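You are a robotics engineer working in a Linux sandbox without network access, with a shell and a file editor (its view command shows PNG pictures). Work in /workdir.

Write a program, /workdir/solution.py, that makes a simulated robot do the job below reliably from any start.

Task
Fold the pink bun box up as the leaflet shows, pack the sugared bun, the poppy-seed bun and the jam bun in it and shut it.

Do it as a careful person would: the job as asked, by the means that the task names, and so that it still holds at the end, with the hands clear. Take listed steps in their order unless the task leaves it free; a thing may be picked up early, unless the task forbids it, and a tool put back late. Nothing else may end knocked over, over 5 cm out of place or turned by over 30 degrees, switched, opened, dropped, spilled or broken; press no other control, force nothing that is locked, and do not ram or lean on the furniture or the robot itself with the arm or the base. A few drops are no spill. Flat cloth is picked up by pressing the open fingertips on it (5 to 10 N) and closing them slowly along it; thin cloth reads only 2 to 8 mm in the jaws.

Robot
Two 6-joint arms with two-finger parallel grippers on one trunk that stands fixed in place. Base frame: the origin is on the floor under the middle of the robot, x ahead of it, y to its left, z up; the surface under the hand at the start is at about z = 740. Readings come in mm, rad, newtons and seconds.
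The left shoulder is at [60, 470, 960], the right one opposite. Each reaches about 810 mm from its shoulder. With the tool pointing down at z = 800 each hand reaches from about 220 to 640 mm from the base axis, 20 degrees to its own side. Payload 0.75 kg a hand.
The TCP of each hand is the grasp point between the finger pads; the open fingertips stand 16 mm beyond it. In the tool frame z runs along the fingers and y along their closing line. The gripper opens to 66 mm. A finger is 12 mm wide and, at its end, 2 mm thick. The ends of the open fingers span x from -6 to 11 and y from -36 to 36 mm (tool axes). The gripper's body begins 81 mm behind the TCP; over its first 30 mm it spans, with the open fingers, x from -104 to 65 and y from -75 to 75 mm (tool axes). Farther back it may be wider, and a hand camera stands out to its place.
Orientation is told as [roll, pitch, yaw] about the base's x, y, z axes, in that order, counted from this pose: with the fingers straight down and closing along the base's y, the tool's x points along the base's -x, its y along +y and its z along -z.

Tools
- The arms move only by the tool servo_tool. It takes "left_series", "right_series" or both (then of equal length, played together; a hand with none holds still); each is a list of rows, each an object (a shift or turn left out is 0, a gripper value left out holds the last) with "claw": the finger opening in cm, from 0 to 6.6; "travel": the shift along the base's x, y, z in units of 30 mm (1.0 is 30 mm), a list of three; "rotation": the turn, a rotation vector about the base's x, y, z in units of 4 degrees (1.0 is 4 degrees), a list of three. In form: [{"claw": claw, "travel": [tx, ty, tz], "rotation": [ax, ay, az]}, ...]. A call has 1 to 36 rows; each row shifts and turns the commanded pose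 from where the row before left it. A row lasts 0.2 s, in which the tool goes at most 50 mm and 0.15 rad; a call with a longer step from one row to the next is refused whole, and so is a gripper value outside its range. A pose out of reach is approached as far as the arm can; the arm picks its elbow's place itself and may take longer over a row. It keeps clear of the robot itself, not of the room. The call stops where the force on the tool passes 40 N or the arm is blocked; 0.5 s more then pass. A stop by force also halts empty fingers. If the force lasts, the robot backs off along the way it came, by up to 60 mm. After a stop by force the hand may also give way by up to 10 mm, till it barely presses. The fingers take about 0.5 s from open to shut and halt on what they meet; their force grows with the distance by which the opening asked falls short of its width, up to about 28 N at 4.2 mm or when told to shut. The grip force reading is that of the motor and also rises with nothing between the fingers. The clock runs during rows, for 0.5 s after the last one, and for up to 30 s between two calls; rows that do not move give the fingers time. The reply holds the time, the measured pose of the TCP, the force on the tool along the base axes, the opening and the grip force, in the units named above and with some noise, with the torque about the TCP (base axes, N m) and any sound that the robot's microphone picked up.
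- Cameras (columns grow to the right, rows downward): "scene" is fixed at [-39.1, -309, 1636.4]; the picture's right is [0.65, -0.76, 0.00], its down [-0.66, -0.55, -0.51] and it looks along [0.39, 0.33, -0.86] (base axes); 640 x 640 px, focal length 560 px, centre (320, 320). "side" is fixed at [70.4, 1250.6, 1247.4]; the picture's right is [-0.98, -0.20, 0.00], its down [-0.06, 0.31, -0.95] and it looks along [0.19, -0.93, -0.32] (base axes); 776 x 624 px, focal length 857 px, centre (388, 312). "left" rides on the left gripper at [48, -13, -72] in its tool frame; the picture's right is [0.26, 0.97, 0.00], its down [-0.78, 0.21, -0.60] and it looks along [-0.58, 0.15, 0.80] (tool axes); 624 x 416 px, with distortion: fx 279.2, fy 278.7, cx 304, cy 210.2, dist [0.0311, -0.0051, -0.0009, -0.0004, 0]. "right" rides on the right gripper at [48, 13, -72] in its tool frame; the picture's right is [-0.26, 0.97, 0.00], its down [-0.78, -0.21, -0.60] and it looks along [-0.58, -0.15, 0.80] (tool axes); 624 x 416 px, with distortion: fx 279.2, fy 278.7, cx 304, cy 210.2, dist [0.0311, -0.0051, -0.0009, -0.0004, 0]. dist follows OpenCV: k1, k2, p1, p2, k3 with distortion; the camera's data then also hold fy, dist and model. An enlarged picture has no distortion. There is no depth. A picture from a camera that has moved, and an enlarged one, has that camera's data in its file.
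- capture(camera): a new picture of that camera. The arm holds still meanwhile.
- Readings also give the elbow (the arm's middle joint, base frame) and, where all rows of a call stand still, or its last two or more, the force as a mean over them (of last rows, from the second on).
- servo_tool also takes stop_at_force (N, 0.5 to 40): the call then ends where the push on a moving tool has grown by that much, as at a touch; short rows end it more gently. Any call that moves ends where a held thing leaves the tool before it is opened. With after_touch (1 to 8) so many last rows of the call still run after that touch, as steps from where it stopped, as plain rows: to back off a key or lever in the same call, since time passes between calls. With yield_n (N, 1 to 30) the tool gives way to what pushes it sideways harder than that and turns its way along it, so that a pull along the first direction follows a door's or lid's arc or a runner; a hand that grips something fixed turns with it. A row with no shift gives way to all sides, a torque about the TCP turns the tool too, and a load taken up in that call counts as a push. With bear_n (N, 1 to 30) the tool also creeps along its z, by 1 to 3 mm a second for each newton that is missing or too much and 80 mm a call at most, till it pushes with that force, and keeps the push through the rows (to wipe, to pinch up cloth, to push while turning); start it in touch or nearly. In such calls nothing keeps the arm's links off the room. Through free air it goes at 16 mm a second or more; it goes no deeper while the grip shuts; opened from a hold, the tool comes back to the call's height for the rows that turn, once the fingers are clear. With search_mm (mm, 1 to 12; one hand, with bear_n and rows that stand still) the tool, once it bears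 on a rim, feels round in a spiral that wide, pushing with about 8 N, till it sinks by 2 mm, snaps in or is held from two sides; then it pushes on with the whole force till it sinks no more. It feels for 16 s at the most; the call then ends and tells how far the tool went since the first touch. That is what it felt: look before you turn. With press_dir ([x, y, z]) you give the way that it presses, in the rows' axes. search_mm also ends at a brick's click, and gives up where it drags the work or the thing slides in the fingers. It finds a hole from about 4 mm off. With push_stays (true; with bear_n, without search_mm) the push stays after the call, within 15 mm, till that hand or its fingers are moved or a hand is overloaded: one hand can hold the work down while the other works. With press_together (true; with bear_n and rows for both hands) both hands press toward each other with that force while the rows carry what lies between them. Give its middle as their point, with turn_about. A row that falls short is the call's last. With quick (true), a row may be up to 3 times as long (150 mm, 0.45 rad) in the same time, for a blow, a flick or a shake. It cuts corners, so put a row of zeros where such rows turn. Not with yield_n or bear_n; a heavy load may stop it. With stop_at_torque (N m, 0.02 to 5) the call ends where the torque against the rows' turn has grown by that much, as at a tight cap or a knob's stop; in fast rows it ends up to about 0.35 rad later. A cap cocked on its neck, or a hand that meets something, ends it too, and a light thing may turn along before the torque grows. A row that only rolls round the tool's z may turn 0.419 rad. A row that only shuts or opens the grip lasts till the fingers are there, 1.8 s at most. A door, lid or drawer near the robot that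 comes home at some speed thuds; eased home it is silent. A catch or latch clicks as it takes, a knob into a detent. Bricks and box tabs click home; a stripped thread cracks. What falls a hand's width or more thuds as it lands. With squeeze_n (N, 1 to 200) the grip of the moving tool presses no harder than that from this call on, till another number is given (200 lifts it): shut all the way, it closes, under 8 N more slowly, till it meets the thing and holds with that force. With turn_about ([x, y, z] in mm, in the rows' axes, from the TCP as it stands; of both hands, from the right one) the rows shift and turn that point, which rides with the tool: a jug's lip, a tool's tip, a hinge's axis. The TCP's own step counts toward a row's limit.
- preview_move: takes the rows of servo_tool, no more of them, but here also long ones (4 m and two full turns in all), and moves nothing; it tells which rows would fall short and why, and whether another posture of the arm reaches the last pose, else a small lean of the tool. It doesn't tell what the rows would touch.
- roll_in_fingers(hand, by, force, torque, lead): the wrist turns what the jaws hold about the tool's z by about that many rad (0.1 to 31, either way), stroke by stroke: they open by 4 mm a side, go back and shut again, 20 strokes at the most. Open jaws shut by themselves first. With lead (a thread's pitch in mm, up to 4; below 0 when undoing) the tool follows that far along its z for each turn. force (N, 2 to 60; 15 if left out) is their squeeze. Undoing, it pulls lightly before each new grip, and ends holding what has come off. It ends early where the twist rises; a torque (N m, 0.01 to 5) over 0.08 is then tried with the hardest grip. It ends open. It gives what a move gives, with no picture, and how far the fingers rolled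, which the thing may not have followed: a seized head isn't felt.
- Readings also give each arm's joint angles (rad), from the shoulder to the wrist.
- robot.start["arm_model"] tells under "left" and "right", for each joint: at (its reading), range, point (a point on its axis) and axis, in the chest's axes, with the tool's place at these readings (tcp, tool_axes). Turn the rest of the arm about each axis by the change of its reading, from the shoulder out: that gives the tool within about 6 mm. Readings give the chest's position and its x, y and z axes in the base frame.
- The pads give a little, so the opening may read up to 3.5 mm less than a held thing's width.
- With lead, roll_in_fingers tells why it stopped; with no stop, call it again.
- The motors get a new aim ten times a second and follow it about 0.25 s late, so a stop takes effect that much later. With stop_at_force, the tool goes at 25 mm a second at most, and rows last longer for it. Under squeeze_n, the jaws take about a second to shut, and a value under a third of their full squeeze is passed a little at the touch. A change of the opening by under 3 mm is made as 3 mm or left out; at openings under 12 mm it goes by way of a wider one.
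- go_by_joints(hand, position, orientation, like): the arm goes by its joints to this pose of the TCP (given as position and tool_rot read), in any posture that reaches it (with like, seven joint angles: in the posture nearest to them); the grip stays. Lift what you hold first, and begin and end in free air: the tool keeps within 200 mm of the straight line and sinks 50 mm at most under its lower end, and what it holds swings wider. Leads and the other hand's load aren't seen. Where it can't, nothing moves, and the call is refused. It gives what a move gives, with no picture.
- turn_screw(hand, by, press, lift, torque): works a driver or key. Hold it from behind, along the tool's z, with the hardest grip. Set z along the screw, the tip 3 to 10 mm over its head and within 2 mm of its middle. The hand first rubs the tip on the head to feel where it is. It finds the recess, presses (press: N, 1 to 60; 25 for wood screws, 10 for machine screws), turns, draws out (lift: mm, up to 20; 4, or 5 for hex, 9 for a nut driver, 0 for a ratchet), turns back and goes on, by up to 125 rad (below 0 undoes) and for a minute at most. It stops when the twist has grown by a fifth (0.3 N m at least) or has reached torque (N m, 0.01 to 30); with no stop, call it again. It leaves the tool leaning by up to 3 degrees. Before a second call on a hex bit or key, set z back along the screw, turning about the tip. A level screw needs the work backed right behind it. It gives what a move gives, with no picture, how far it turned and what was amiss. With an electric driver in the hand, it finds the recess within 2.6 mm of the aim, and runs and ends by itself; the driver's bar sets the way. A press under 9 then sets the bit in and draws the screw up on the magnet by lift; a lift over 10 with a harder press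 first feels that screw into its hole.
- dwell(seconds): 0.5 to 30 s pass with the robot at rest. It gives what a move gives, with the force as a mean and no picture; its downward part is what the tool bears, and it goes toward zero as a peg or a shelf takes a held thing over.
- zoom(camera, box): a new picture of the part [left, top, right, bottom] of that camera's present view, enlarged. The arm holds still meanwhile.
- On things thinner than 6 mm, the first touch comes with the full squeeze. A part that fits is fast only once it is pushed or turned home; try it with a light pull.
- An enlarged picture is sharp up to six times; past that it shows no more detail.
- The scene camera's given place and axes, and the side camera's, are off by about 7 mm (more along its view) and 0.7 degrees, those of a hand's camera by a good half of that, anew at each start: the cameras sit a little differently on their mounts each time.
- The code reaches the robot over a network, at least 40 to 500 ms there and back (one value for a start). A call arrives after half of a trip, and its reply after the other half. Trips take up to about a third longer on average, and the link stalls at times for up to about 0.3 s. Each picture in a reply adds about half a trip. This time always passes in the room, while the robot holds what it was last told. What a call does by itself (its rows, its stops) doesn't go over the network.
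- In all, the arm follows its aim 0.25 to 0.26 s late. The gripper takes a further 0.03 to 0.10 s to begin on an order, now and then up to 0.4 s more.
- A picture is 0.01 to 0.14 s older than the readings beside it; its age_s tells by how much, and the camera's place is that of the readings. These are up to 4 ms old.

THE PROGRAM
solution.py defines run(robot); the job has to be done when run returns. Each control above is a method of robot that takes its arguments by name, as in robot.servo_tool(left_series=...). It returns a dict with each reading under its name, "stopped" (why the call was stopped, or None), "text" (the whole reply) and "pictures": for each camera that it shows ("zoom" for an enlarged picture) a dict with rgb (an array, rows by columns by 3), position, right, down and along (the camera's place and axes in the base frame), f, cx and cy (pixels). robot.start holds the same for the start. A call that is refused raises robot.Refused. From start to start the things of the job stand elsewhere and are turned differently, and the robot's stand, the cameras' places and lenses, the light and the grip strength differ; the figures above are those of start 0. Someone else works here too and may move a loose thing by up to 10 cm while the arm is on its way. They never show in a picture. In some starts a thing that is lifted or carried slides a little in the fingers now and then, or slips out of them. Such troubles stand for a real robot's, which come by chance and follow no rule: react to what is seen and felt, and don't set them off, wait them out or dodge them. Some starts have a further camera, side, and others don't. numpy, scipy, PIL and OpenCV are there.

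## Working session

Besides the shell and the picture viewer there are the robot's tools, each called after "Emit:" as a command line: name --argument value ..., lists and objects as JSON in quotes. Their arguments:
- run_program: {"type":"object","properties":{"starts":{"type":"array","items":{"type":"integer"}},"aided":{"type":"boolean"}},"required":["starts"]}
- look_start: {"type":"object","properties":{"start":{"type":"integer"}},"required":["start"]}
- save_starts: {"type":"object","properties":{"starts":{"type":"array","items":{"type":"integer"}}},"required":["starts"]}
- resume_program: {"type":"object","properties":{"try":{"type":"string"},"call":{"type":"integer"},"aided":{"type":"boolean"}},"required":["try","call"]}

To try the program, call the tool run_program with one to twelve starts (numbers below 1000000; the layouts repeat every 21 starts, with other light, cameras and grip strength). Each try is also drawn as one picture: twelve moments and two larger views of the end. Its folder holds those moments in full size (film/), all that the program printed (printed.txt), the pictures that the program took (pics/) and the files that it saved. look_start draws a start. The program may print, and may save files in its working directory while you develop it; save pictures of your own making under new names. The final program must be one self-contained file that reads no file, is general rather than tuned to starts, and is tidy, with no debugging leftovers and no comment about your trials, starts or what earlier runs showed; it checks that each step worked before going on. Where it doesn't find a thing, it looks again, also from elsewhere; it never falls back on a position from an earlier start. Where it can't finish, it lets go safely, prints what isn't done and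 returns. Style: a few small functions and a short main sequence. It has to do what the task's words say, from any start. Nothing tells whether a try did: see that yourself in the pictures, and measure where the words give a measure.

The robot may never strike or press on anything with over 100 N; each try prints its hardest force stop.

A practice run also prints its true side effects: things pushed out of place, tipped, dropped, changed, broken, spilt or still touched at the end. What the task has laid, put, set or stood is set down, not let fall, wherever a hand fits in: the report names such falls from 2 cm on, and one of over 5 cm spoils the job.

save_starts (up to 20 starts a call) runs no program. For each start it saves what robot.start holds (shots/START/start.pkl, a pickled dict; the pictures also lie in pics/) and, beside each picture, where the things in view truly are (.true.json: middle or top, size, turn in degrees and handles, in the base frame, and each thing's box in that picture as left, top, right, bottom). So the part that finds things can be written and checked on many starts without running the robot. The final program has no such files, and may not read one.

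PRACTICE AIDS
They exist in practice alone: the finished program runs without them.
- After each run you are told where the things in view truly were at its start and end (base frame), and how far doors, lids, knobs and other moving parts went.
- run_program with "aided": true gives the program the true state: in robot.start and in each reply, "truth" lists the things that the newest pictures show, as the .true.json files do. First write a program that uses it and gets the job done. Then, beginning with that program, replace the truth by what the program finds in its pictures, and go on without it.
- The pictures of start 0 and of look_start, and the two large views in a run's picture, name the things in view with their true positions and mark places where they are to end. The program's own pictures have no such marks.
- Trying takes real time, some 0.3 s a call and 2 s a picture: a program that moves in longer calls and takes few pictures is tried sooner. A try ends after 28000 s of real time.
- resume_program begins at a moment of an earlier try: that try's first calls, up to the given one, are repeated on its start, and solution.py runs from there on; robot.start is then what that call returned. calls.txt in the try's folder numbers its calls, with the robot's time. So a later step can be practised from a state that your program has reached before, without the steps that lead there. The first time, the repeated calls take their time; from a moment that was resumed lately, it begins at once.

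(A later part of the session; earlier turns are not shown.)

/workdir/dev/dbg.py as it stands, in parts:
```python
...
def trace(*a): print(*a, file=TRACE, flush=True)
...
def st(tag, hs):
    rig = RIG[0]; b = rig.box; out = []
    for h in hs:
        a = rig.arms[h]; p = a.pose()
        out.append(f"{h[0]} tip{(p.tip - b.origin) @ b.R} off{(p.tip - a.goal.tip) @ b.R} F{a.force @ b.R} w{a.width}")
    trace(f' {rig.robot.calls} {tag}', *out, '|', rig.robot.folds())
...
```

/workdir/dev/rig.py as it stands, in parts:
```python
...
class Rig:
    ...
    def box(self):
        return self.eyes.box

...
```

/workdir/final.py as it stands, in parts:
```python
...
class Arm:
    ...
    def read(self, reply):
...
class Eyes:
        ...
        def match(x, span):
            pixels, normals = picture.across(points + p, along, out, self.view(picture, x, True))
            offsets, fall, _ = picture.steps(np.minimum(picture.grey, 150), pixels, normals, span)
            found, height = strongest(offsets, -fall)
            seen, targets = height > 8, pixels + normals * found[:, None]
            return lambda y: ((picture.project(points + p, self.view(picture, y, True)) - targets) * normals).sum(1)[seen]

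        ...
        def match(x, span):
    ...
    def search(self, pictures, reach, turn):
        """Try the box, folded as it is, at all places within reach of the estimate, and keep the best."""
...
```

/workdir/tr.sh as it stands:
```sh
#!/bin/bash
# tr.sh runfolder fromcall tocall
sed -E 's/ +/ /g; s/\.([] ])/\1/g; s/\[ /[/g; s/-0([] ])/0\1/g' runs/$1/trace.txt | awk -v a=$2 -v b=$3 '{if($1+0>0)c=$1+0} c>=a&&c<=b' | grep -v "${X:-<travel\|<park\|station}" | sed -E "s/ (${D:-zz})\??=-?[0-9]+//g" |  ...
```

```bash
cd /workdir && D='lfe|rfe|ri|front' W=200 ./tr.sh 092_start110 293 312; D='lfe|rfe|ri|front' W=200 ./tr.sh 092_start110 370 391;  D='lfe|rfe|ri|front' W=200 ./tr.sh 092_start124 292 314; cat dev/pinstat.py; python3 dev/pinstat.py 091 092
```

```text
 293 travel<hold<sweep_over r tip[-60 -588 282] off[0 0 2] F[0 0 0] w66.0 | [369 182 741] -4 t0 lbe=20 rbe?=19
 296 hold<sweep_over<fold_back_ear r tip[25 -77 5] off[-1 -1 0] F[3 5 22] w13.9 | [369 182 741] -4 t0 lbe=20 rbe=19
 297 travel<approach<sweep_over l tip[-105 210 281] off[0 -1 1] F[-2 0 1] w66.0 | [369 182 741] -4 t0 lbe=20 rbe=19
 302 look<locate<approach<sweep_over left True 78 / 117 err[-3 4 1] lbe+8 rfe+11
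 303 settle<sweep_over<fold_back_ear l tip[79 117 12] off[0 -1 1] F[0 0 1] w66.0 | [369 182 741] -4 t0 rbe=19
 304 settle<sweep_over<fold_back_ear l tip[79 117 12] off[0 -1 1] F[0 0 -1] w66.0 | [369 182 741] -4 t0 rbe=19
 305 settle<sweep_over<fold_back_ear l tip[80 118 12] off[1 0 0] F[-1 0 2] w66.0 | [369 182 741] -4 t0 rbe=19
 306 settle<sweep_over<fold_back_ear l tip[80 118 12] off[1 0 1] F[2 1 2] w66.0 | [369 182 741] -4 t0 rbe=19
 307 sweep_over<fold_back_ear l tip[77 60 16] off[-2 0 -2] F[-2 0 1] w36.0 | [369 182 741] -4 t0 lbe=8 rbe=19
 309 sweep_over<fold_back_ear l tip[81 87 89] off[2 -1 -1] F[2 -1 0] w66.0 | [369 182 741] -4 t0 lbe=8 rbe=19
 311 look<check<sweep_over<fold_back_ear left True 150 / 150 err[-3 7 1] rfe+11
 311 look<check<sweep_over<fold_back_ear scene True 281 / 299 err[-3 7 1] rfe+11
 TROUBLE 311 check<sweep_over<fold_back_ear the left back ear does not stay folded | [369 182 741] -4 t0 lbe=8 rbe=19
 370 travel<hold<sweep_over l tip[-92 204 280] off[1 0 0] F[0 -1 -1] w65.6 | [363 188 741] -1 t0 lbe=94 rbe?=19
 374 hold<sweep_over<fold_back_ear l tip[24 77 5] off[-2 1 1] F[-6 4 28] w13.6 | [363 188 741] -1 t0 lbe=94 rbe=19
 375 travel<approach<sweep_over r tip[-83 -597 283] off[2 0 3] F[2 0 1] w66.0 | [363 188 741] -1 t0 lbe=94 rbe=19
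 381 look<locate<approach<sweep_over right True 96 / 115 err[-3 8 1] lbe-6 lfe+11 rbe+8
 382 settle<sweep_over<fold_back_ear r tip[79 -118 18] off[0 0 2] F[0 -1 0] w66.0 | [364 188 741] -1 t0 lbe=94 rbe=3
 383 settle<sweep_over<fold_back_ear r tip[79 -118 17] off[0 -1 1] F[0 -2 1] w66.0 | [364 188 741] -1 t0 lbe=94
 384 settle<sweep_over<fold_back_ear r tip[80 -117 16] off[1 0 1] F[0 0 1] w66.0 | [364 188 741] -1 t0 lbe=94
 385 settle<sweep_over<fold_back_ear r tip[80 -117 16] off[1 1 0] F[4 6 -1] w66.0 | [364 188 741] -1 t0 lbe=94
 386 sweep_over<fold_back_ear r tip[79 -62 21] off[0 0 0] F[0 3 0] w36.0 | [364 188 741] -1 t0 lbe=94 rbe=9
 388 sweep_over<fold_back_ear r tip[82 -89 96] off[3 -1 2] F[5 7 1] w66.0 | [364 188 741] -1 t0 lbe=94 rbe=9
 390 look<check<sweep_over<fold_back_ear right True 145 / 146 err[-2 7 1] lbe-7 lfe+11
 390 look<check<sweep_over<fold_back_ear scene True 248 / 267 err[-2 7 1] lbe-6 lfe+11
 TROUBLE 390 check<sweep_over<fold_back_ear the right back ear does not stay folded | [364 188 741] -1 t0 lbe=94 rbe=9
 292 travel<hold<sweep_over l tip[-90 211 281] off[2 -1 1] F[0 0 1] w66.1 | [371 189 741] 1 t0 lbe=95 rbe?=22
 295 hold<sweep_over<fold_back_ear l tip[25 77 5] off[-1 1 0] F[-4 3 28] w14.0 | [371 189 741] 1 t0 lbe=95 rbe=22
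 296 travel<approach<sweep_over r tip[-107 -587 282] off[0 1 2] F[-1 -1 -1] w66.1 | [371 189 741] 1 t0 lbe=95 rbe=22
 303 look<locate<approach<sweep_over right True 104 / 145 err[-6 1 0] front-7 lbe-7 lfe+14 rbe+9
 304 settle<sweep_over<fold_back_ear r tip[78 -116 20] off[-1 0 2] F[5 7 0] w66.1 | [372 189 741] 1 t0 lbe=95 rbe=6
 305 settle<sweep_over<fold_back_ear r tip[78 -117 18] off[-1 0 1] F[0 1 0] w66.1 | [372 189 741] 1 t0 lbe=95 rbe=4
 306 settle<sweep_over<fold_back_ear r tip[79 -115 19] off[0 2 1] F[2 3 0] w66.1 | [372 189 741] 1 t0 lbe=95 rbe=5
 307 settle<sweep_over<fold_back_ear r tip[80 -116 18] off[1 1 0] F[4 6 -1] w66.1 | [372 189 741] 1 t0 lbe=95 rbe=3
 308 settle<sweep_over<fold_back_ear r tip[79 -118 16] off[0 -2 -2] F[-4 -4 0] w66.1 | [372 189 741] 1 t0 lbe=95
 309 sweep_over<fold_back_ear r tip[76 -62 21] off[-3 0 0] F[0 1 0] w36.0 | [372 189 741] 1 t0 lbe=95 rbe=10
 311 sweep_over<fold_back_ear r tip[80 -88 97] off[1 -1 2] F[-3 -5 0] w65.9 | [372 189 741] 1 t0 lbe=95 rbe=10
 313 look<check<sweep_over<fold_back_ear right True 149 / 157 err[-6 0 0] front-7 lbe-7 lfe+14
 313 look<check<sweep_over<fold_back_ear scene True 297 / 352 err[-5 0 0] front-7 lbe-7 lfe+14
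 TROUBLE 313 check<sweep_over<fold_back_ear the right back ear does not stay folded | [372 189 741] 1 t0 lbe=95 rbe=10
import glob,re,sys
for d in sorted(sum((glob.glob(f'/workdir/runs/{r}*') for r in sys.argv[1:]),[])):
    L=open(d+'/trace.txt').read().split('\n'); out=[]
    for i,l in enumerate(L):
        if 'grip<pinch_up' in l and 'pinch_up<' in L[i-1] and 'grip' not in L[i-1]:
            m=re.search(r'tip\[\s*(-?\d+)\.?\s+(-?\d+)\.?\s+(-?\d+)',l); u,v,z=map(int,m.groups()); w=float(re.search(r' w([\d.]+)',l).group(1))
            F=re.search(r'F\[(.*?)\]',l).group(1).replace('.','').split()
            if int(F[2])<10: continue
            k='front' if u<-60 else 'rbe' if u>50 and v<0 else 'lbe' if u>50 else 'ri' if v<0 else 'li'
            g=lambda s:(re.search(rf' {k}\??=(-?\d+)',s) or [0,'0'])[1]
            nxt=[x for x in L[i+1:i+4] if 'pinch_up<' in x and 'STOP' not in x and 'grip' not in x][:2]
            e=[x for x in L[:i] if 'look<locate<approach<pinch' in x][-1]; e=re.search(r'err\[(.*?)\]',e).group(1).replace('.','').split()
            out.append(f"{k}({e[k!='front']}) {g(l)} w{w:.0f}>"+'>'.join(g(x) for x in nxt))
    print(d[-11:],' | '.join(out))
091_start10 ri(-0) 0 w66>3>36 | rbe(-0) 0 w63>5>2 | rbe(-1) 0 w65>6>45 | front(1) 0 w63>4>6 | lbe(0) 0 w63>5>18 | front(0) 7 w62>11>36 | li(2) 0 w65>2>31
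091_start11 ri(-5) 0 w64>4>37 | rbe(-6) 0 w66>6>4 | rbe(-6) 4 w65>9>47 | front(-1) 0 w61>0>0 | front(-2) 0 w61>4>3 | front(-2) 3 w60>8>33 | front(-2) 14 w65>14>0 | lbe(-4) 0 w63>5>17 | li(-4) 0 w64>4>30
091_start17 ri(-1) 0 w66>4>37 | rbe(-2) 0 w65>5>3 | rbe(-1) 3 w65>7>46 | front(0) 0 w61>4>0 | front(-1) 0 w61>4>0 | front(-0) 0 w61>5>30 | lbe(-0) 0 w63>5>16 | li(1) 0 w64>4>26
091_start19 ri(-2) 0 w65>3>35 | rbe(-3) 0 w64>6>0 | rbe(-3) 0 w66>6>2 | rbe(-3) 2 w64>8>47 | front(-3) 0 w65>5>30 | lbe(-1) 0 w62>5>17 | li(-1) 0 w63>4>30
/091_start3 ri(-1) 0 w66>3>36 | rbe(-2) 0 w64>6>44 | front(-3) 0 w63>5>7 | lbe(-0) 0 w63>5>18 | li(5) 0 w63>4>32
/091_start8 ri(-3) 0 w65>3>37 | rbe(-3) 0 w66>5>2 | rbe(-4) 2 w65>7>45 | front(2) 0 w62>4>0 | front(2) 0 w62>0>0 | front(2) 0 w62>5>30 | lbe(-1) 0 w63>5>11 | li(-2) 0 w66>2>30
92_start105 ri(-2) 0 w66>3>36 | rbe(-2) 0 w66>6>45 | front(8) 0 w66>4>0 | front(7) 0 w66>5>29 | lbe(-0) 0 w63>6>0 | lbe(0) 8 w62>13>55 | li(0) 0 w63>4>31
92_start106 ri(3) 0 w66>3>36 | rbe(2) 0 w64>5>11 | front(-2) 0 w64>4>0 | front(-3) 0 w63>4>0 | front(-3) 0 w64>5>30 | lbe(4) 0 w63>5>12 | rbe(4) 8 w66>13>19 | li(3) 0 w65>2>30
92_start108 ri(-0) 0 w65>3>37 | rbe(-1) 0 w66>6>5 | rbe(-1) 5 w63>10>20 | front(-4) 0 w66>5>30 | lbe(0) 0 w61>5>2 | lbe(0) 2 w62>7>47
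92_start109 ri(1) 0 w66>3>37 | rbe(1) 0 w65>5>0 | rbe(1) 0 w65>6>2 | rbe(0) 2 w64>8>48 | front(-8) 0 w62>4>5 | front(-8) 5 w62>8>33 | lbe(2) 0 w63>5>14 | li(0) 0 w57>0>0 | li(3) 0 w63>4>30
92_start110 ri(6) 0 w66>3>36 | rbe(5) 0 w66>6>5 | rbe(6) 5 w65>10>20 | front(-2) 0 w63>4>0 | front(-2) 0 w62>4>0 | front(-3) 0 w64>5>30 | front(-3) 12 w65>12>0 | lbe(6) 0 w64>6>44 | li(5) 0 w66>2>32
92_start115 ri(-1) 0 w66>3>36 | rbe(-2) 0 w64>5>0 | rbe(-2) 0 w66>6>0 | rbe(-3) 8 w63>14>54 | front(2) 0 w62>4>6 | front(2) 6 w62>9>34 | lbe(-1) 0 w62>5>9 | lbe(-1) 9 w62>14>54 | li(0) 0 w61>4>31
92_start116 ri(-2) 0 w66>3>37 | rbe(-3) 0 w65>5>0 | rbe(-3) 2 w66>7>18 | front(-1) 0 w62>4>7 | lbe(-2) 0 w62>5>18 | li(-4) 0 w55>0>0 | li(-4) 0 w64>0>0 | li(-1) 0 w63>4>32
92_start124 ri(-0) 0 w66>3>36 | rbe(-2) 0 w65>6>3 | rbe(-2) 2 w64>7>45 | front(-4) 2 w65>6>31 | lbe(1) 0 w62>5>10 | lbe(-0) 9 w62>14>57
```

```bash
cd /workdir && for s in 106:172 115:200 116:110; do echo "== $s"; X='<travel\|<park\|station\|settle\|travel<' W=200 ./tr.sh 092_start${s%:*} 36 ${s#*:} | grep "drag" | grep -v "look<locate<approach" | sed 's/<arrange<lift_edges//' | awk '/look/{l=$0;next}{if(l)print l; l=""; print}END{print l}' | cut -c1-150; done
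```

```text
== 106:172
 55 drag l tip[30 84 4] off[0 0 0] F[-1 2 7] w14.0 r tip[30 -84 3] off[0 0 -1] F[6 2 7] w13.7 | [366 112 741] 21 t0 
 56 drag l tip[63 123 4] off[-7 -5 0] F[-3 -2 6] w13.7 r tip[18 -41 4] off[8 -12 -1] F[-4 -5 6] w13.7 | [364 152 741] 11 t0 
 57 drag l tip[34 90 4] off[-6 -6 0] F[-2 -1 6] w13.3 r tip[23 -79 3] off[13 -10 -1] F[0 -3 5] w13.7 | [363 157 741] 9 t0 
 58 drag l tip[32 87 4] off[-6 -6 0] F[-2 -1 7] w13.3 r tip[27 -83 3] off[14 -9 -1] F[5 2 5] w13.7 | [362 159 741] 8 t0 
 59 drag l tip[31 83 12] off[1 -1 0] F[2 0 -1] w14.0 r tip[32 -84 14] off[2 0 1] F[-3 -4 0] w14.0 | [362 160 741] 8 t0 
 60 drag l tip[30 131 88] off[0 -2 0] F[2 -1 -2] w14.0 r tip[32 -132 88] off[2 1 0] F[4 4 -1] w14.0 | [362 160 741] 8 t0 
 62 look<locate<drag<arrange right True 140 / 159 err[-3 5 0] 
 85 drag l tip[29 85 5] off[-1 1 0] F[-1 3 10] w14.0 r tip[29 -85 3] off[-1 -1 -1] F[5 3 6] w13.7 | [362 160 741] 8 t0 
 86 drag l tip[29 85 5] off[-8 -6 0] F[-4 -1 10] w13.7 r tip[24 -85 4] off[10 -9 -1] F[-1 -2 4] w13.7 | [362 160 741] 7 t0 
 87 drag l tip[34 89 5] off[-8 -6 0] F[-3 -3 7] w13.7 r tip[22 -80 4] off[12 -11 -1] F[2 -3 4] w13.7 | [362 164 741] 6 t0 
 88 drag l tip[31 84 13] off[1 0 1] F[2 -1 -1] w14.0 r tip[30 -85 11] off[0 -1 -1] F[-4 -5 0] w14.0 | [362 165 741] 5 t0 
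 89 drag l tip[29 133 87] off[-1 0 -1] F[-2 -1 -2] w14.0 r tip[32 -134 86] off[2 -1 -2] F[4 3 0] w14.0 | [362 165 741] 5 t0 
 91 look<locate<drag<arrange right True 146 / 152 err[-4 5 0] 
 111 drag l tip[29 85 5] off[-1 1 0] F[-4 4 11] w13.7 r tip[29 -85 3] off[-1 -1 -1] F[-6 -6 5] w13.7 | [362 165 741] 5 t0 
 112 drag l tip[29 84 5] off[-4 -2 0] F[-3 1 11] w13.7 r tip[26 -87 4] off[9 -7 -1] F[4 1 4] w13.7 | [362 165 741] 5 t0 
 113 drag l tip[30 86 5] off[-5 -5 0] F[-3 -1 9] w13.3 r tip[27 -85 3] off[14 -9 -1] F[4 0 4] w13.7 | [362 166 741] 5 t0 
 114 drag l tip[30 87 5] off[-4 -6 0] F[-1 -3 7] w13.3 r tip[24 -82 3] off[15 -9 -1] F[5 2 6] w13.7 | [362 167 741] 5 t0 
 115 drag l tip[31 85 11] off[1 1 -1] F[2 0 -1] w13.7 r tip[31 -84 12] off[1 0 0] F[-1 0 0] w14.0 | [361 169 741] 4 t0 
 116 drag l tip[31 132 88] off[1 -1 0] F[3 -1 -1] w13.7 r tip[31 -134 87] off[1 -1 -1] F[0 1 -2] w14.0 | [361 169 741] 4 t0 
 118 look<locate<drag<arrange right True 153 / 168 err[-3 5 0] 
 135 drag l tip[30 84 5] off[0 0 0] F[-3 2 10] w13.7 r tip[30 -85 4] off[0 -1 -1] F[-5 -4 4] w14.4 | [361 169 741] 4 t0 
 136 drag l tip[30 84 5] off[-2 0 0] F[-3 1 8] w13.7 r tip[26 -89 4] off[6 -5 -1] F[-1 -4 6] w14.4 | [361 168 741] 3 t0 
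 137 drag l tip[30 85 5] off[-2 -3 1] F[-4 -1 9] w13.7 r tip[29 -87 4] off[11 -8 -1] F[0 -3 6] w14.4 | [361 168 741] 3 t0 
 138 drag l tip[30 85 5] off[-2 -5 1] F[1 -2 8] w13.7 r tip[26 -86 4] off[12 -9 -1] F[0 -4 5] w14.4 | [361 168 741] 3 t0 
 139 drag l tip[31 84 11] off[1 0 -1] F[2 0 -1] w13.7 r tip[31 -87 10] off[1 -3 -3] F[-3 -4 -1] w14.4 | [360 170 741] 3 t0 
 140 drag l tip[31 133 87] off[1 0 -1] F[3 -1 -1] w13.7 r tip[31 -134 87] off[1 -1 -1] F[1 1 -1] w14.4 | [360 170 741] 3 t0 
 142 look<locate<drag<arrange right True 161 / 167 err[-3 5 0] 
 161 drag l tip[30 85 5] off[0 1 0] F[-3 4 12] w14.0 r tip[30 -85 4] off[0 -1 -1] F[-3 -2 6] w14.4 | [360 170 741] 3 t0 
 162 drag l tip[30 84 5] off[-1 0 0] F[-1 3 9] w14.0 r tip[28 -88 3] off[6 -4 -1] F[5 3 6] w14.4 | [360 170 741] 3 t0 
 163 drag l tip[30 85 5] off[-1 -1 1] F[0 1 9] w14.0 r tip[28 -87 4] off[9 -6 -1] F[5 1 5] w14.0 | [360 170 741] 3 t0 
 164 drag l tip[29 85 11] off[-1 1 -2] F[-2 1 0] w14.0 r tip[31 -85 11] off[1 -1 -2] F[2 3 -2] w14.4 | [360 170 741] 3 t0 
 165 drag l tip[30 131 86] off[0 -2 -2] F[-1 0 -2] w14.0 r tip[32 -134 88] off[2 -1 0] F[1 0 -2] w14.4 | [360 170 741] 3 t0 
 167 look<locate<drag<arrange right True 157 / 163 err[-4 5 0] 
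== 115:200
 50 drag l tip[29 85 5] off[-1 1 0] F[-2 1 8] w14.1 r tip[29 -86 4] off[-1 -2 0] F[-1 -2 8] w14.3 | [320 189 741] -22 t0 
 51 drag l tip[34 93 5] off[1 3 0] F[1 1 7] w13.9 r tip[82 -66 5] off[-14 0 0] F[-1 1 4] w13.9 | [340 187 741] -13 t0 
 52 drag l tip[29 81 5] off[5 5 0] F[2 2 7] w13.9 r tip[36 -85 4] off[-16 6 0] F[-3 2 5] w13.9 | [341 185 741] -12 t0 
 53 drag l tip[27 80 5] off[7 6 0] F[4 2 6] w13.4 r tip[32 -85 4] off[-16 7 0] F[1 8 6] w13.9 | [341 185 741] -12 t0 
 54 drag l tip[28 83 10] off[-2 -1 -2] F[2 0 0] w13.9 r tip[26 -85 11] off[-4 -1 -2] F[-3 -4 0] w14.3 | [341 181 741] -11 t0 
 55 drag l tip[31 131 85] off[1 -2 -3] F[2 -1 -2] w13.9 r tip[31 -134 88] off[1 -1 0] F[0 -1 -1] w14.3 | [341 181 741] -11 t0 
 57 look<locate<drag<arrange right True 171 / 225 err[1 0 0] 
 77 drag l tip[29 84 5] off[-1 0 0] F[-3 2 10] w13.9 r tip[30 -85 4] off[0 -1 -1] F[1 1 8] w13.8 | [341 181 741] -11 t0 
 78 drag l tip[28 89 5] off[4 3 0] F[1 0 5] w13.4 r tip[41 -77 4] off[-17 2 0] F[-5 -4 5] w13.4 | [345 184 741] -10 t0 
 79 drag l tip[26 81 5] off[4 6 0] F[2 2 4] w13.6 r tip[41 -82 4] off[-18 6 0] F[-4 -3 6] w13.3 | [348 182 741] -7 t0 
 80 drag l tip[28 84 11] off[-2 0 -1] F[-1 0 -1] w13.9 r tip[30 -84 8] off[0 0 -4] F[4 7 -2] w13.8 | [349 179 741] -6 t0 
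 81 drag l tip[30 132 87] off[0 -1 -1] F[4 -1 -2] w13.9 r tip[31 -132 85] off[1 1 -3] F[3 4 -2] w13.8 | [349 179 741] -6 t0 
 83 look<locate<drag<arrange right True 176 / 226 err[1 0 0] 
 104 drag l tip[30 85 5] off[0 1 0] F[-6 3 11] w14.1 r tip[29 -85 4] off[-1 -1 -1] F[-2 -6 9] w13.8 | [349 179 741] -6 t0 
 105 drag l tip[29 86 5] off[5 2 0] F[2 2 5] w13.8 r tip[33 -80 4] off[-9 3 -1] F[1 3 8] w13.4 | [350 180 741] -5 t0 
 106 drag l tip[28 83 5] off[7 5 0] F[5 1 3] w13.8 r tip[30 -84 4] off[-14 5 0] F[0 2 5] w13.8 | [350 180 741] -5 t0 
 107 drag l tip[29 81 5] off[9 5 0] F[2 3 6] w13.8 r tip[32 -84 4] off[-15 5 0] F[-5 -4 7] w13.4 | [351 179 741] -4 t0 
 108 drag l tip[29 83 10] off[-1 -1 -2] F[0 1 -1] w14.1 r tip[29 -84 13] off[-1 0 0] F[-1 0 -1] w13.9 | [351 176 741] -3 t0 
 109 drag l tip[31 131 88] off[1 -2 0] F[1 -1 0] w14.1 r tip[28 -132 89] off[-2 1 1] F[-3 -3 0] w13.9 | [351 176 741] -3 t0 
 111 look<locate<drag<arrange right True 179 / 220 err[1 0 0] 
 132 drag l tip[31 85 5] off[1 1 0] F[0 -1 6] w14.1 r tip[30 -85 4] off[0 -1 -1] F[0 -2 8] w13.9 | [351 176 741] -4 t0 
 133 drag l tip[28 87 5] off[2 2 0] F[-1 -1 3] w13.8 r tip[31 -81 4] off[-5 1 0] F[-4 -5 5] w13.9 | [351 178 741] -3 t0 
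 134 drag l tip[28 84 12] off[-2 0 0] F[-2 0 0] w13.9 r tip[29 -84 11] off[-1 0 -1] F[3 4 -1] w13.9 | [350 177 741] -2 t0 
 135 drag l tip[29 131 88] off[-1 -2 0] F[-3 0 0] w13.9 r tip[29 -132 87] off[-1 1 -1] F[2 2 0] w13.9 | [350 177 741] -2 t0 
 137 look<locate<drag<arrange right True 182 / 231 err[1 0 0] 
== 116:110
 54 drag l tip[29 85 5] off[-1 1 0] F[-2 1 8] w14.1 r tip[30 -84 5] off[0 0 0] F[-1 -3 7] w14.1 | [328 246 741] -9 t0 
 TROUBLE 55 move<drag<arrange stopped in row 14 (left hand): the force on the tool passed its limit at 40 N (the readings are from after the stop); th
 90 drag l tip[29 84 5] off[-1 0 0] F[-3 1 11] w13.8 r tip[29 -85 5] off[-1 -1 0] F[2 1 7] w14.3 | [348 223 741] -6 t0 
 91 drag l tip[33 79 5] off[4 7 1] F[0 4 7] w14.0 r tip[33 -89 5] off[-14 6 0] F[2 8 6] w14.1 | [350 218 741] -5 t0 
 92 drag l tip[27 81 11] off[-3 -3 -1] F[-2 0 0] w13.8 r tip[30 -86 9] off[0 -2 -3] F[-3 -5 0] w14.2 | [351 215 741] -5 t0 
 93 drag l tip[29 132 86] off[-1 -1 -2] F[1 0 -2] w13.8 r tip[27 -132 87] off[-3 1 -1] F[-2 -3 -2] w14.2 | [351 215 741] -5 t0 
 95 look<locate<drag<arrange right True 168 / 170 err[-1 -2 0] 
```

```bash
cd /workdir && cat > dev/lockstat.py <<'E'
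import glob,re,sys
def num(l,k):
    m=re.search(rf' {k}\??=(-?\d+)',l); return m.group(1) if m else '0'
for d in sorted(sum((glob.glob(f'/workdir/runs/{r}*') for r in sys.argv[1:]),[])):
    L=[re.sub(r' +',' ',l).replace('. ',' ').replace('.]',']').replace('[ ','[') for l in open(d+'/trace.txt').read().split('\n')]
    for i,l in enumerate(L):
        if re.match(r' \d+ raise_wall<',l) and re.match(r' \d+ raise_wall<',L[i+1]) and re.match(r' \d+ raise_wall<',L[i+2]):
            s=l.split()[2]; box=lambda x:re.search(r'\| \[(.*?)\] (\S+) (\S+)',x).groups(); st=lambda x:f"{num(x,s+'t')}/{num(x,s+'i')}"
            e=next((x for x in L[i+3:i+25] if re.match(r' \d+ lock_wall<',x)),None)
            if not e: print(d[-11:],s,'bend',st(L[i+1]),st(L[i+2]),'no entry'); continue
            j=L.index(e,i); n=0; end='?'
            for x in L[j+1:j+60]:
                if 'click, click' in x or 'heard: click' in x: end='click';break
                if 'TROUBLE' in x: end='TROUBLE';break
                n+='press_home' in x
            b0=[float(v) for v in box(L[i+2])[0].split()]+[float(box(L[i+2])[1])]; f=L[j+1]; b1=[float(v) for v in box(f)[0].split()]+[float(box(f)[1])]
            print(d[-11:],s,'fr',num(l,'front'),'bk',num(l,'back'),'bend',st(L[i+1]),st(L[i+2]),'entry',st(e),box(e)[2],re.search(r'off\[.*?\]',e).group(0),'afresh',st(f),'slid',[round(a-b) for a,b in zip(b1,b0)],end,n)
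E
python3 dev/lockstat.py 088 090 091 092
```

```text
088_start10 r fr 88 bk 89 bend 74/103 72/92 entry 65/95 t0 off[-1 3 -3] afresh 53/107 slid [-2, 0, 0, 2] click 5
088_start10 l fr 91 bk 86 bend 78/95 68/74 entry 66/96 t1 off[1 1 2] afresh 65/95 slid [-4, 1, 0, -3] click 2
088_start19 r fr 89 bk 89 bend 84/54 73/58 entry 64/96 t2 off[1 -0 0] afresh 57/101 slid [-8, -2, 0, 3] click 6
088_start19 l fr 91 bk 86 bend 75/100 60/85 entry 62/95 t0 off[3 -4 -0] afresh 66/92 slid [-3, 0, 0, -1] click 2
/088_start2 r fr 89 bk 90 bend 75/99 74/92 entry 60/101 t0 off[1 2 -1] afresh 56/106 slid [-3, 1, 0, 2] click 5
/088_start2 l fr 91 bk 86 bend 74/101 70/88 entry 66/95 t0 off[-1 -0 -1] afresh 59/102 slid [-3, 0, 0, -1] click 2
/088_start8 r fr 88 bk 89 bend 85/44 73/61 entry 65/94 t2 off[-1 0 -0] afresh 58/99 slid [-5, -2, 0, 3] click 5
/088_start8 l fr 90 bk 86 bend 88/61 63/64 entry 57/103 t4 off[2 0 2] afresh 57/102 slid [-7, 2, 0, -3] click 3
091_start10 r fr 88 bk 90 bend 100/64 93/64 entry 86/77 t0 off[1 -1 -0] afresh 66/97 slid [-3, 0, 0, 1] click 4
091_start10 l fr 91 bk 86 bend 76/99 73/91 entry 70/90 t0 off[1 -1 0] afresh 62/98 slid [-2, -1, 0, -1] click 2
091_start11 r fr 87 bk 89 bend 74/104 72/94 entry 66/94 t0 off[0 1 -0] afresh 53/106 slid [-5, 0, 0, 3] click 5
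091_start11 l fr 90 bk 86 bend 98/67 74/66 entry 76/85 t1 off[1 -1 -1] afresh 69/91 slid [-4, 1, 0, -3] click 2
091_start17 r fr 84 bk 88 bend 74/102 72/86 entry 62/98 t0 off[2 0 1] afresh 53/106 slid [-3, -1, 0, 1] click 5
091_start17 l fr 91 bk 86 bend 74/101 72/92 entry 69/92 t0 off[2 -0 1] afresh 61/100 slid [-2, -1, 0, 0] click 3
091_start19 r fr 89 bk 90 bend 89/79 78/72 entry 74/86 t0 off[-1 1 -1] afresh 60/101 slid [-7, 0, 0, 2] click 5
091_start19 l fr 90 bk 86 bend 74/101 67/92 entry 60/99 t0 off[-1 -2 -2] afresh 60/100 slid [-3, -1, 0, -1] click 3
/091_start3 r fr 85 bk 89 bend 42/111 62/73 entry 52/107 t2 off[0 2 0] afresh 47/110 slid [-8, -2, 0, 4] TROUBLE 18
/091_start3 r fr 85 bk 89 bend 62/52 59/60 entry 55/103 t2 off[-2 2 -1] afresh 53/104 slid [-4, -2, 0, 2] click 15
/091_start3 l fr 91 bk 86 bend 74/101 71/92 entry 70/94 t0 off[-1 2 0] afresh 52/110 slid [5, 0, 0, -4] TROUBLE 18
/091_start3 l fr 90 bk 86 bend 87/81 84/78 entry 81/79 t0 off[-1 -0 0] afresh 70/92 slid [-3, 0, 0, -1] click 2
/091_start8 r fr 88 bk 88 bend 79/94 74/82 entry 63/95 t0 off[-2 1 -1] afresh 55/103 slid [-3, 0, 0, 1] click 5
/091_start8 l fr 91 bk 86 bend 75/101 66/92 entry 61/99 t0 off[2 -0 1] afresh 58/102 slid [-1, 0, 0, 0] click 3
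92_start105 r fr 87 bk 88 bend 93/61 84/63 entry 77/83 t0 off[0 1 -2] afresh 64/97 slid [-5, 1, 0, 2] click 5
92_start105 l fr 90 bk 86 bend 74/103 70/92 entry 64/96 t0 off[0 -2 -1] afresh 55/105 slid [-3, 0, 0, 0] click 3
92_start106 r fr 89 bk 89 bend 83/52 74/59 entry 66/95 t2 off[3 0 0] afresh 57/103 slid [-9, -2, 0, 4] click 14
92_start106 l fr 90 bk 86 bend 75/99 73/92 entry 73/92 t0 off[-0 -1 -0] afresh 64/96 slid [-1, -1, 0, -1] click 2
92_start108 r fr 77 bk 90 bend 16/97 13/102 entry 29/116 t0 off[10 1 11] afresh 33/113 slid [10, -9, 0, -1] TROUBLE 18
92_start109 r fr 88 bk 89 bend 73/104 66/92 entry 60/102 t0 off[1 1 0] afresh 54/107 slid [-2, 0, 0, 1] click 5
92_start109 l fr 91 bk 86 bend 75/99 68/92 entry 64/98 t0 off[0 -0 -1] afresh 61/103 slid [-4, -3, 0, -1] click 3
92_start110 r fr 88 bk 88 bend 83/88 75/71 entry 68/94 t1 off[2 -1 1] afresh 56/104 slid [-8, -2, 0, 3] click 6
92_start110 l fr 91 bk 86 bend 75/99 73/88 entry 71/90 t0 off[2 0 1] afresh 57/103 slid [-1, 0, 0, -1] click 3
92_start115 r fr 88 bk 89 bend 82/90 73/78 entry 63/97 t0 off[0 1 1] afresh 57/102 slid [-3, -1, 0, 1] click 5
92_start115 l fr 91 bk 86 bend 77/98 68/76 entry 67/94 t1 off[0 0 1] afresh 60/100 slid [-6, 0, 0, -3] click 3
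92_start116 r fr 83 bk 91 bend 83/60 71/67 entry 63/97 t0 off[2 1 0] afresh 59/103 slid [-1, 0, 0, 1] click 5
92_start116 l fr 90 bk 86 bend 76/98 71/78 entry 67/95 t1 off[1 -1 -2] afresh 63/98 slid [-6, 1, 0, -3] click 3
92_start124 r fr 76 bk 89 bend 18/92 13/98 entry 26/113 t0 off[13 4 13] afresh 30/114 slid [16, -8, 0, -2] TROUBLE 1
```

```bash
cd /workdir && ls && wc -l dev/*.py && cat mk.sh && cat dev/sub.py
```

```text
__pycache__
b.sh
dev
final.py
last.sh
lg.sh
mk.sh
mont.py
old
pics
runs
short.sh
shots
solution.py
start0
tr.sh
    11 dev/b1.py
    61 dev/bun.py
   323 dev/core.py
    21 dev/d1.py
     8 dev/d2.py
   117 dev/dbg.py
     9 dev/e1.py
    29 dev/e10.py
    18 dev/e2.py
    22 dev/e3.py
    29 dev/e4.py
    32 dev/e5.py
    29 dev/e6.py
    12 dev/e7.py
    40 dev/e8.py
    20 dev/e9.py
   349 dev/eye.py
    29 dev/feas.py
    71 dev/geo.py
    16 dev/kin0.py
     7 dev/lay.py
    97 dev/lib0.py
   221 dev/lid.py
    17 dev/lockstat.py
   116 dev/main.py
     3 dev/off.py
   294 dev/ops.py
    14 dev/pinstat.py
    23 dev/plan.py
   255 dev/rig.py
    17 dev/s1.py
    21 dev/s2.py
    29 dev/s3.py
    12 dev/s4.py
    44 dev/s5.py
    37 dev/s6.py
   103 dev/s7.py
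    14 dev/s7_b.py
   113 dev/s7_old.py
     8 dev/sub.py
    18 dev/t1.py
    21 dev/t2.py
    27 dev/t3.py
    45 dev/t4.py
    17 dev/t5.py
    16 dev/t6.py
    26 dev/t7.py
     7 dev/t8.py
    19 dev/top.py
    72 dev/vis0.py
   104 dev/x0.py
  3063 total
#!/bin/bash
# mk.sh 'python lines' [run-folder step]
cat dev/core.py dev/eye.py dev/bun.py dev/rig.py dev/ops.py dev/lid.py dev/main.py > final.py
cat final.py dev/dbg.py > solution.py; echo -e "$1" >> solution.py
if [ -n "$2" ]; then python3 - "$2" "$3" <<'P'
import sys,base64,glob,pickle
d=glob.glob(f'runs/{sys.argv[1]}')[0];b=open(f'{d}/ck_{sys.argv[2]}.pkl','rb').read()
open('solution.py','a').write(f"\nRESUME = {base64.b64encode(b)!r}\n")
print(d,'call',pickle.loads(b)['calls'])
P
fi
python3 -m py_compile solution.py
import glob
FILES=[f'/workdir/dev/{f}.py' for f in ('core','eye','bun','rig','ops','lid','main','dbg')]
def sub(a, b, n=1):
    hit=[f for f in FILES if a in open(f).read()]
    assert len(hit)==1, (hit, a[:80])
    s=open(hit[0]).read()
    assert n==0 or s.count(a)==n, (s.count(a), a[:80])
    open(hit[0],'w').write(s.replace(a,b))
```

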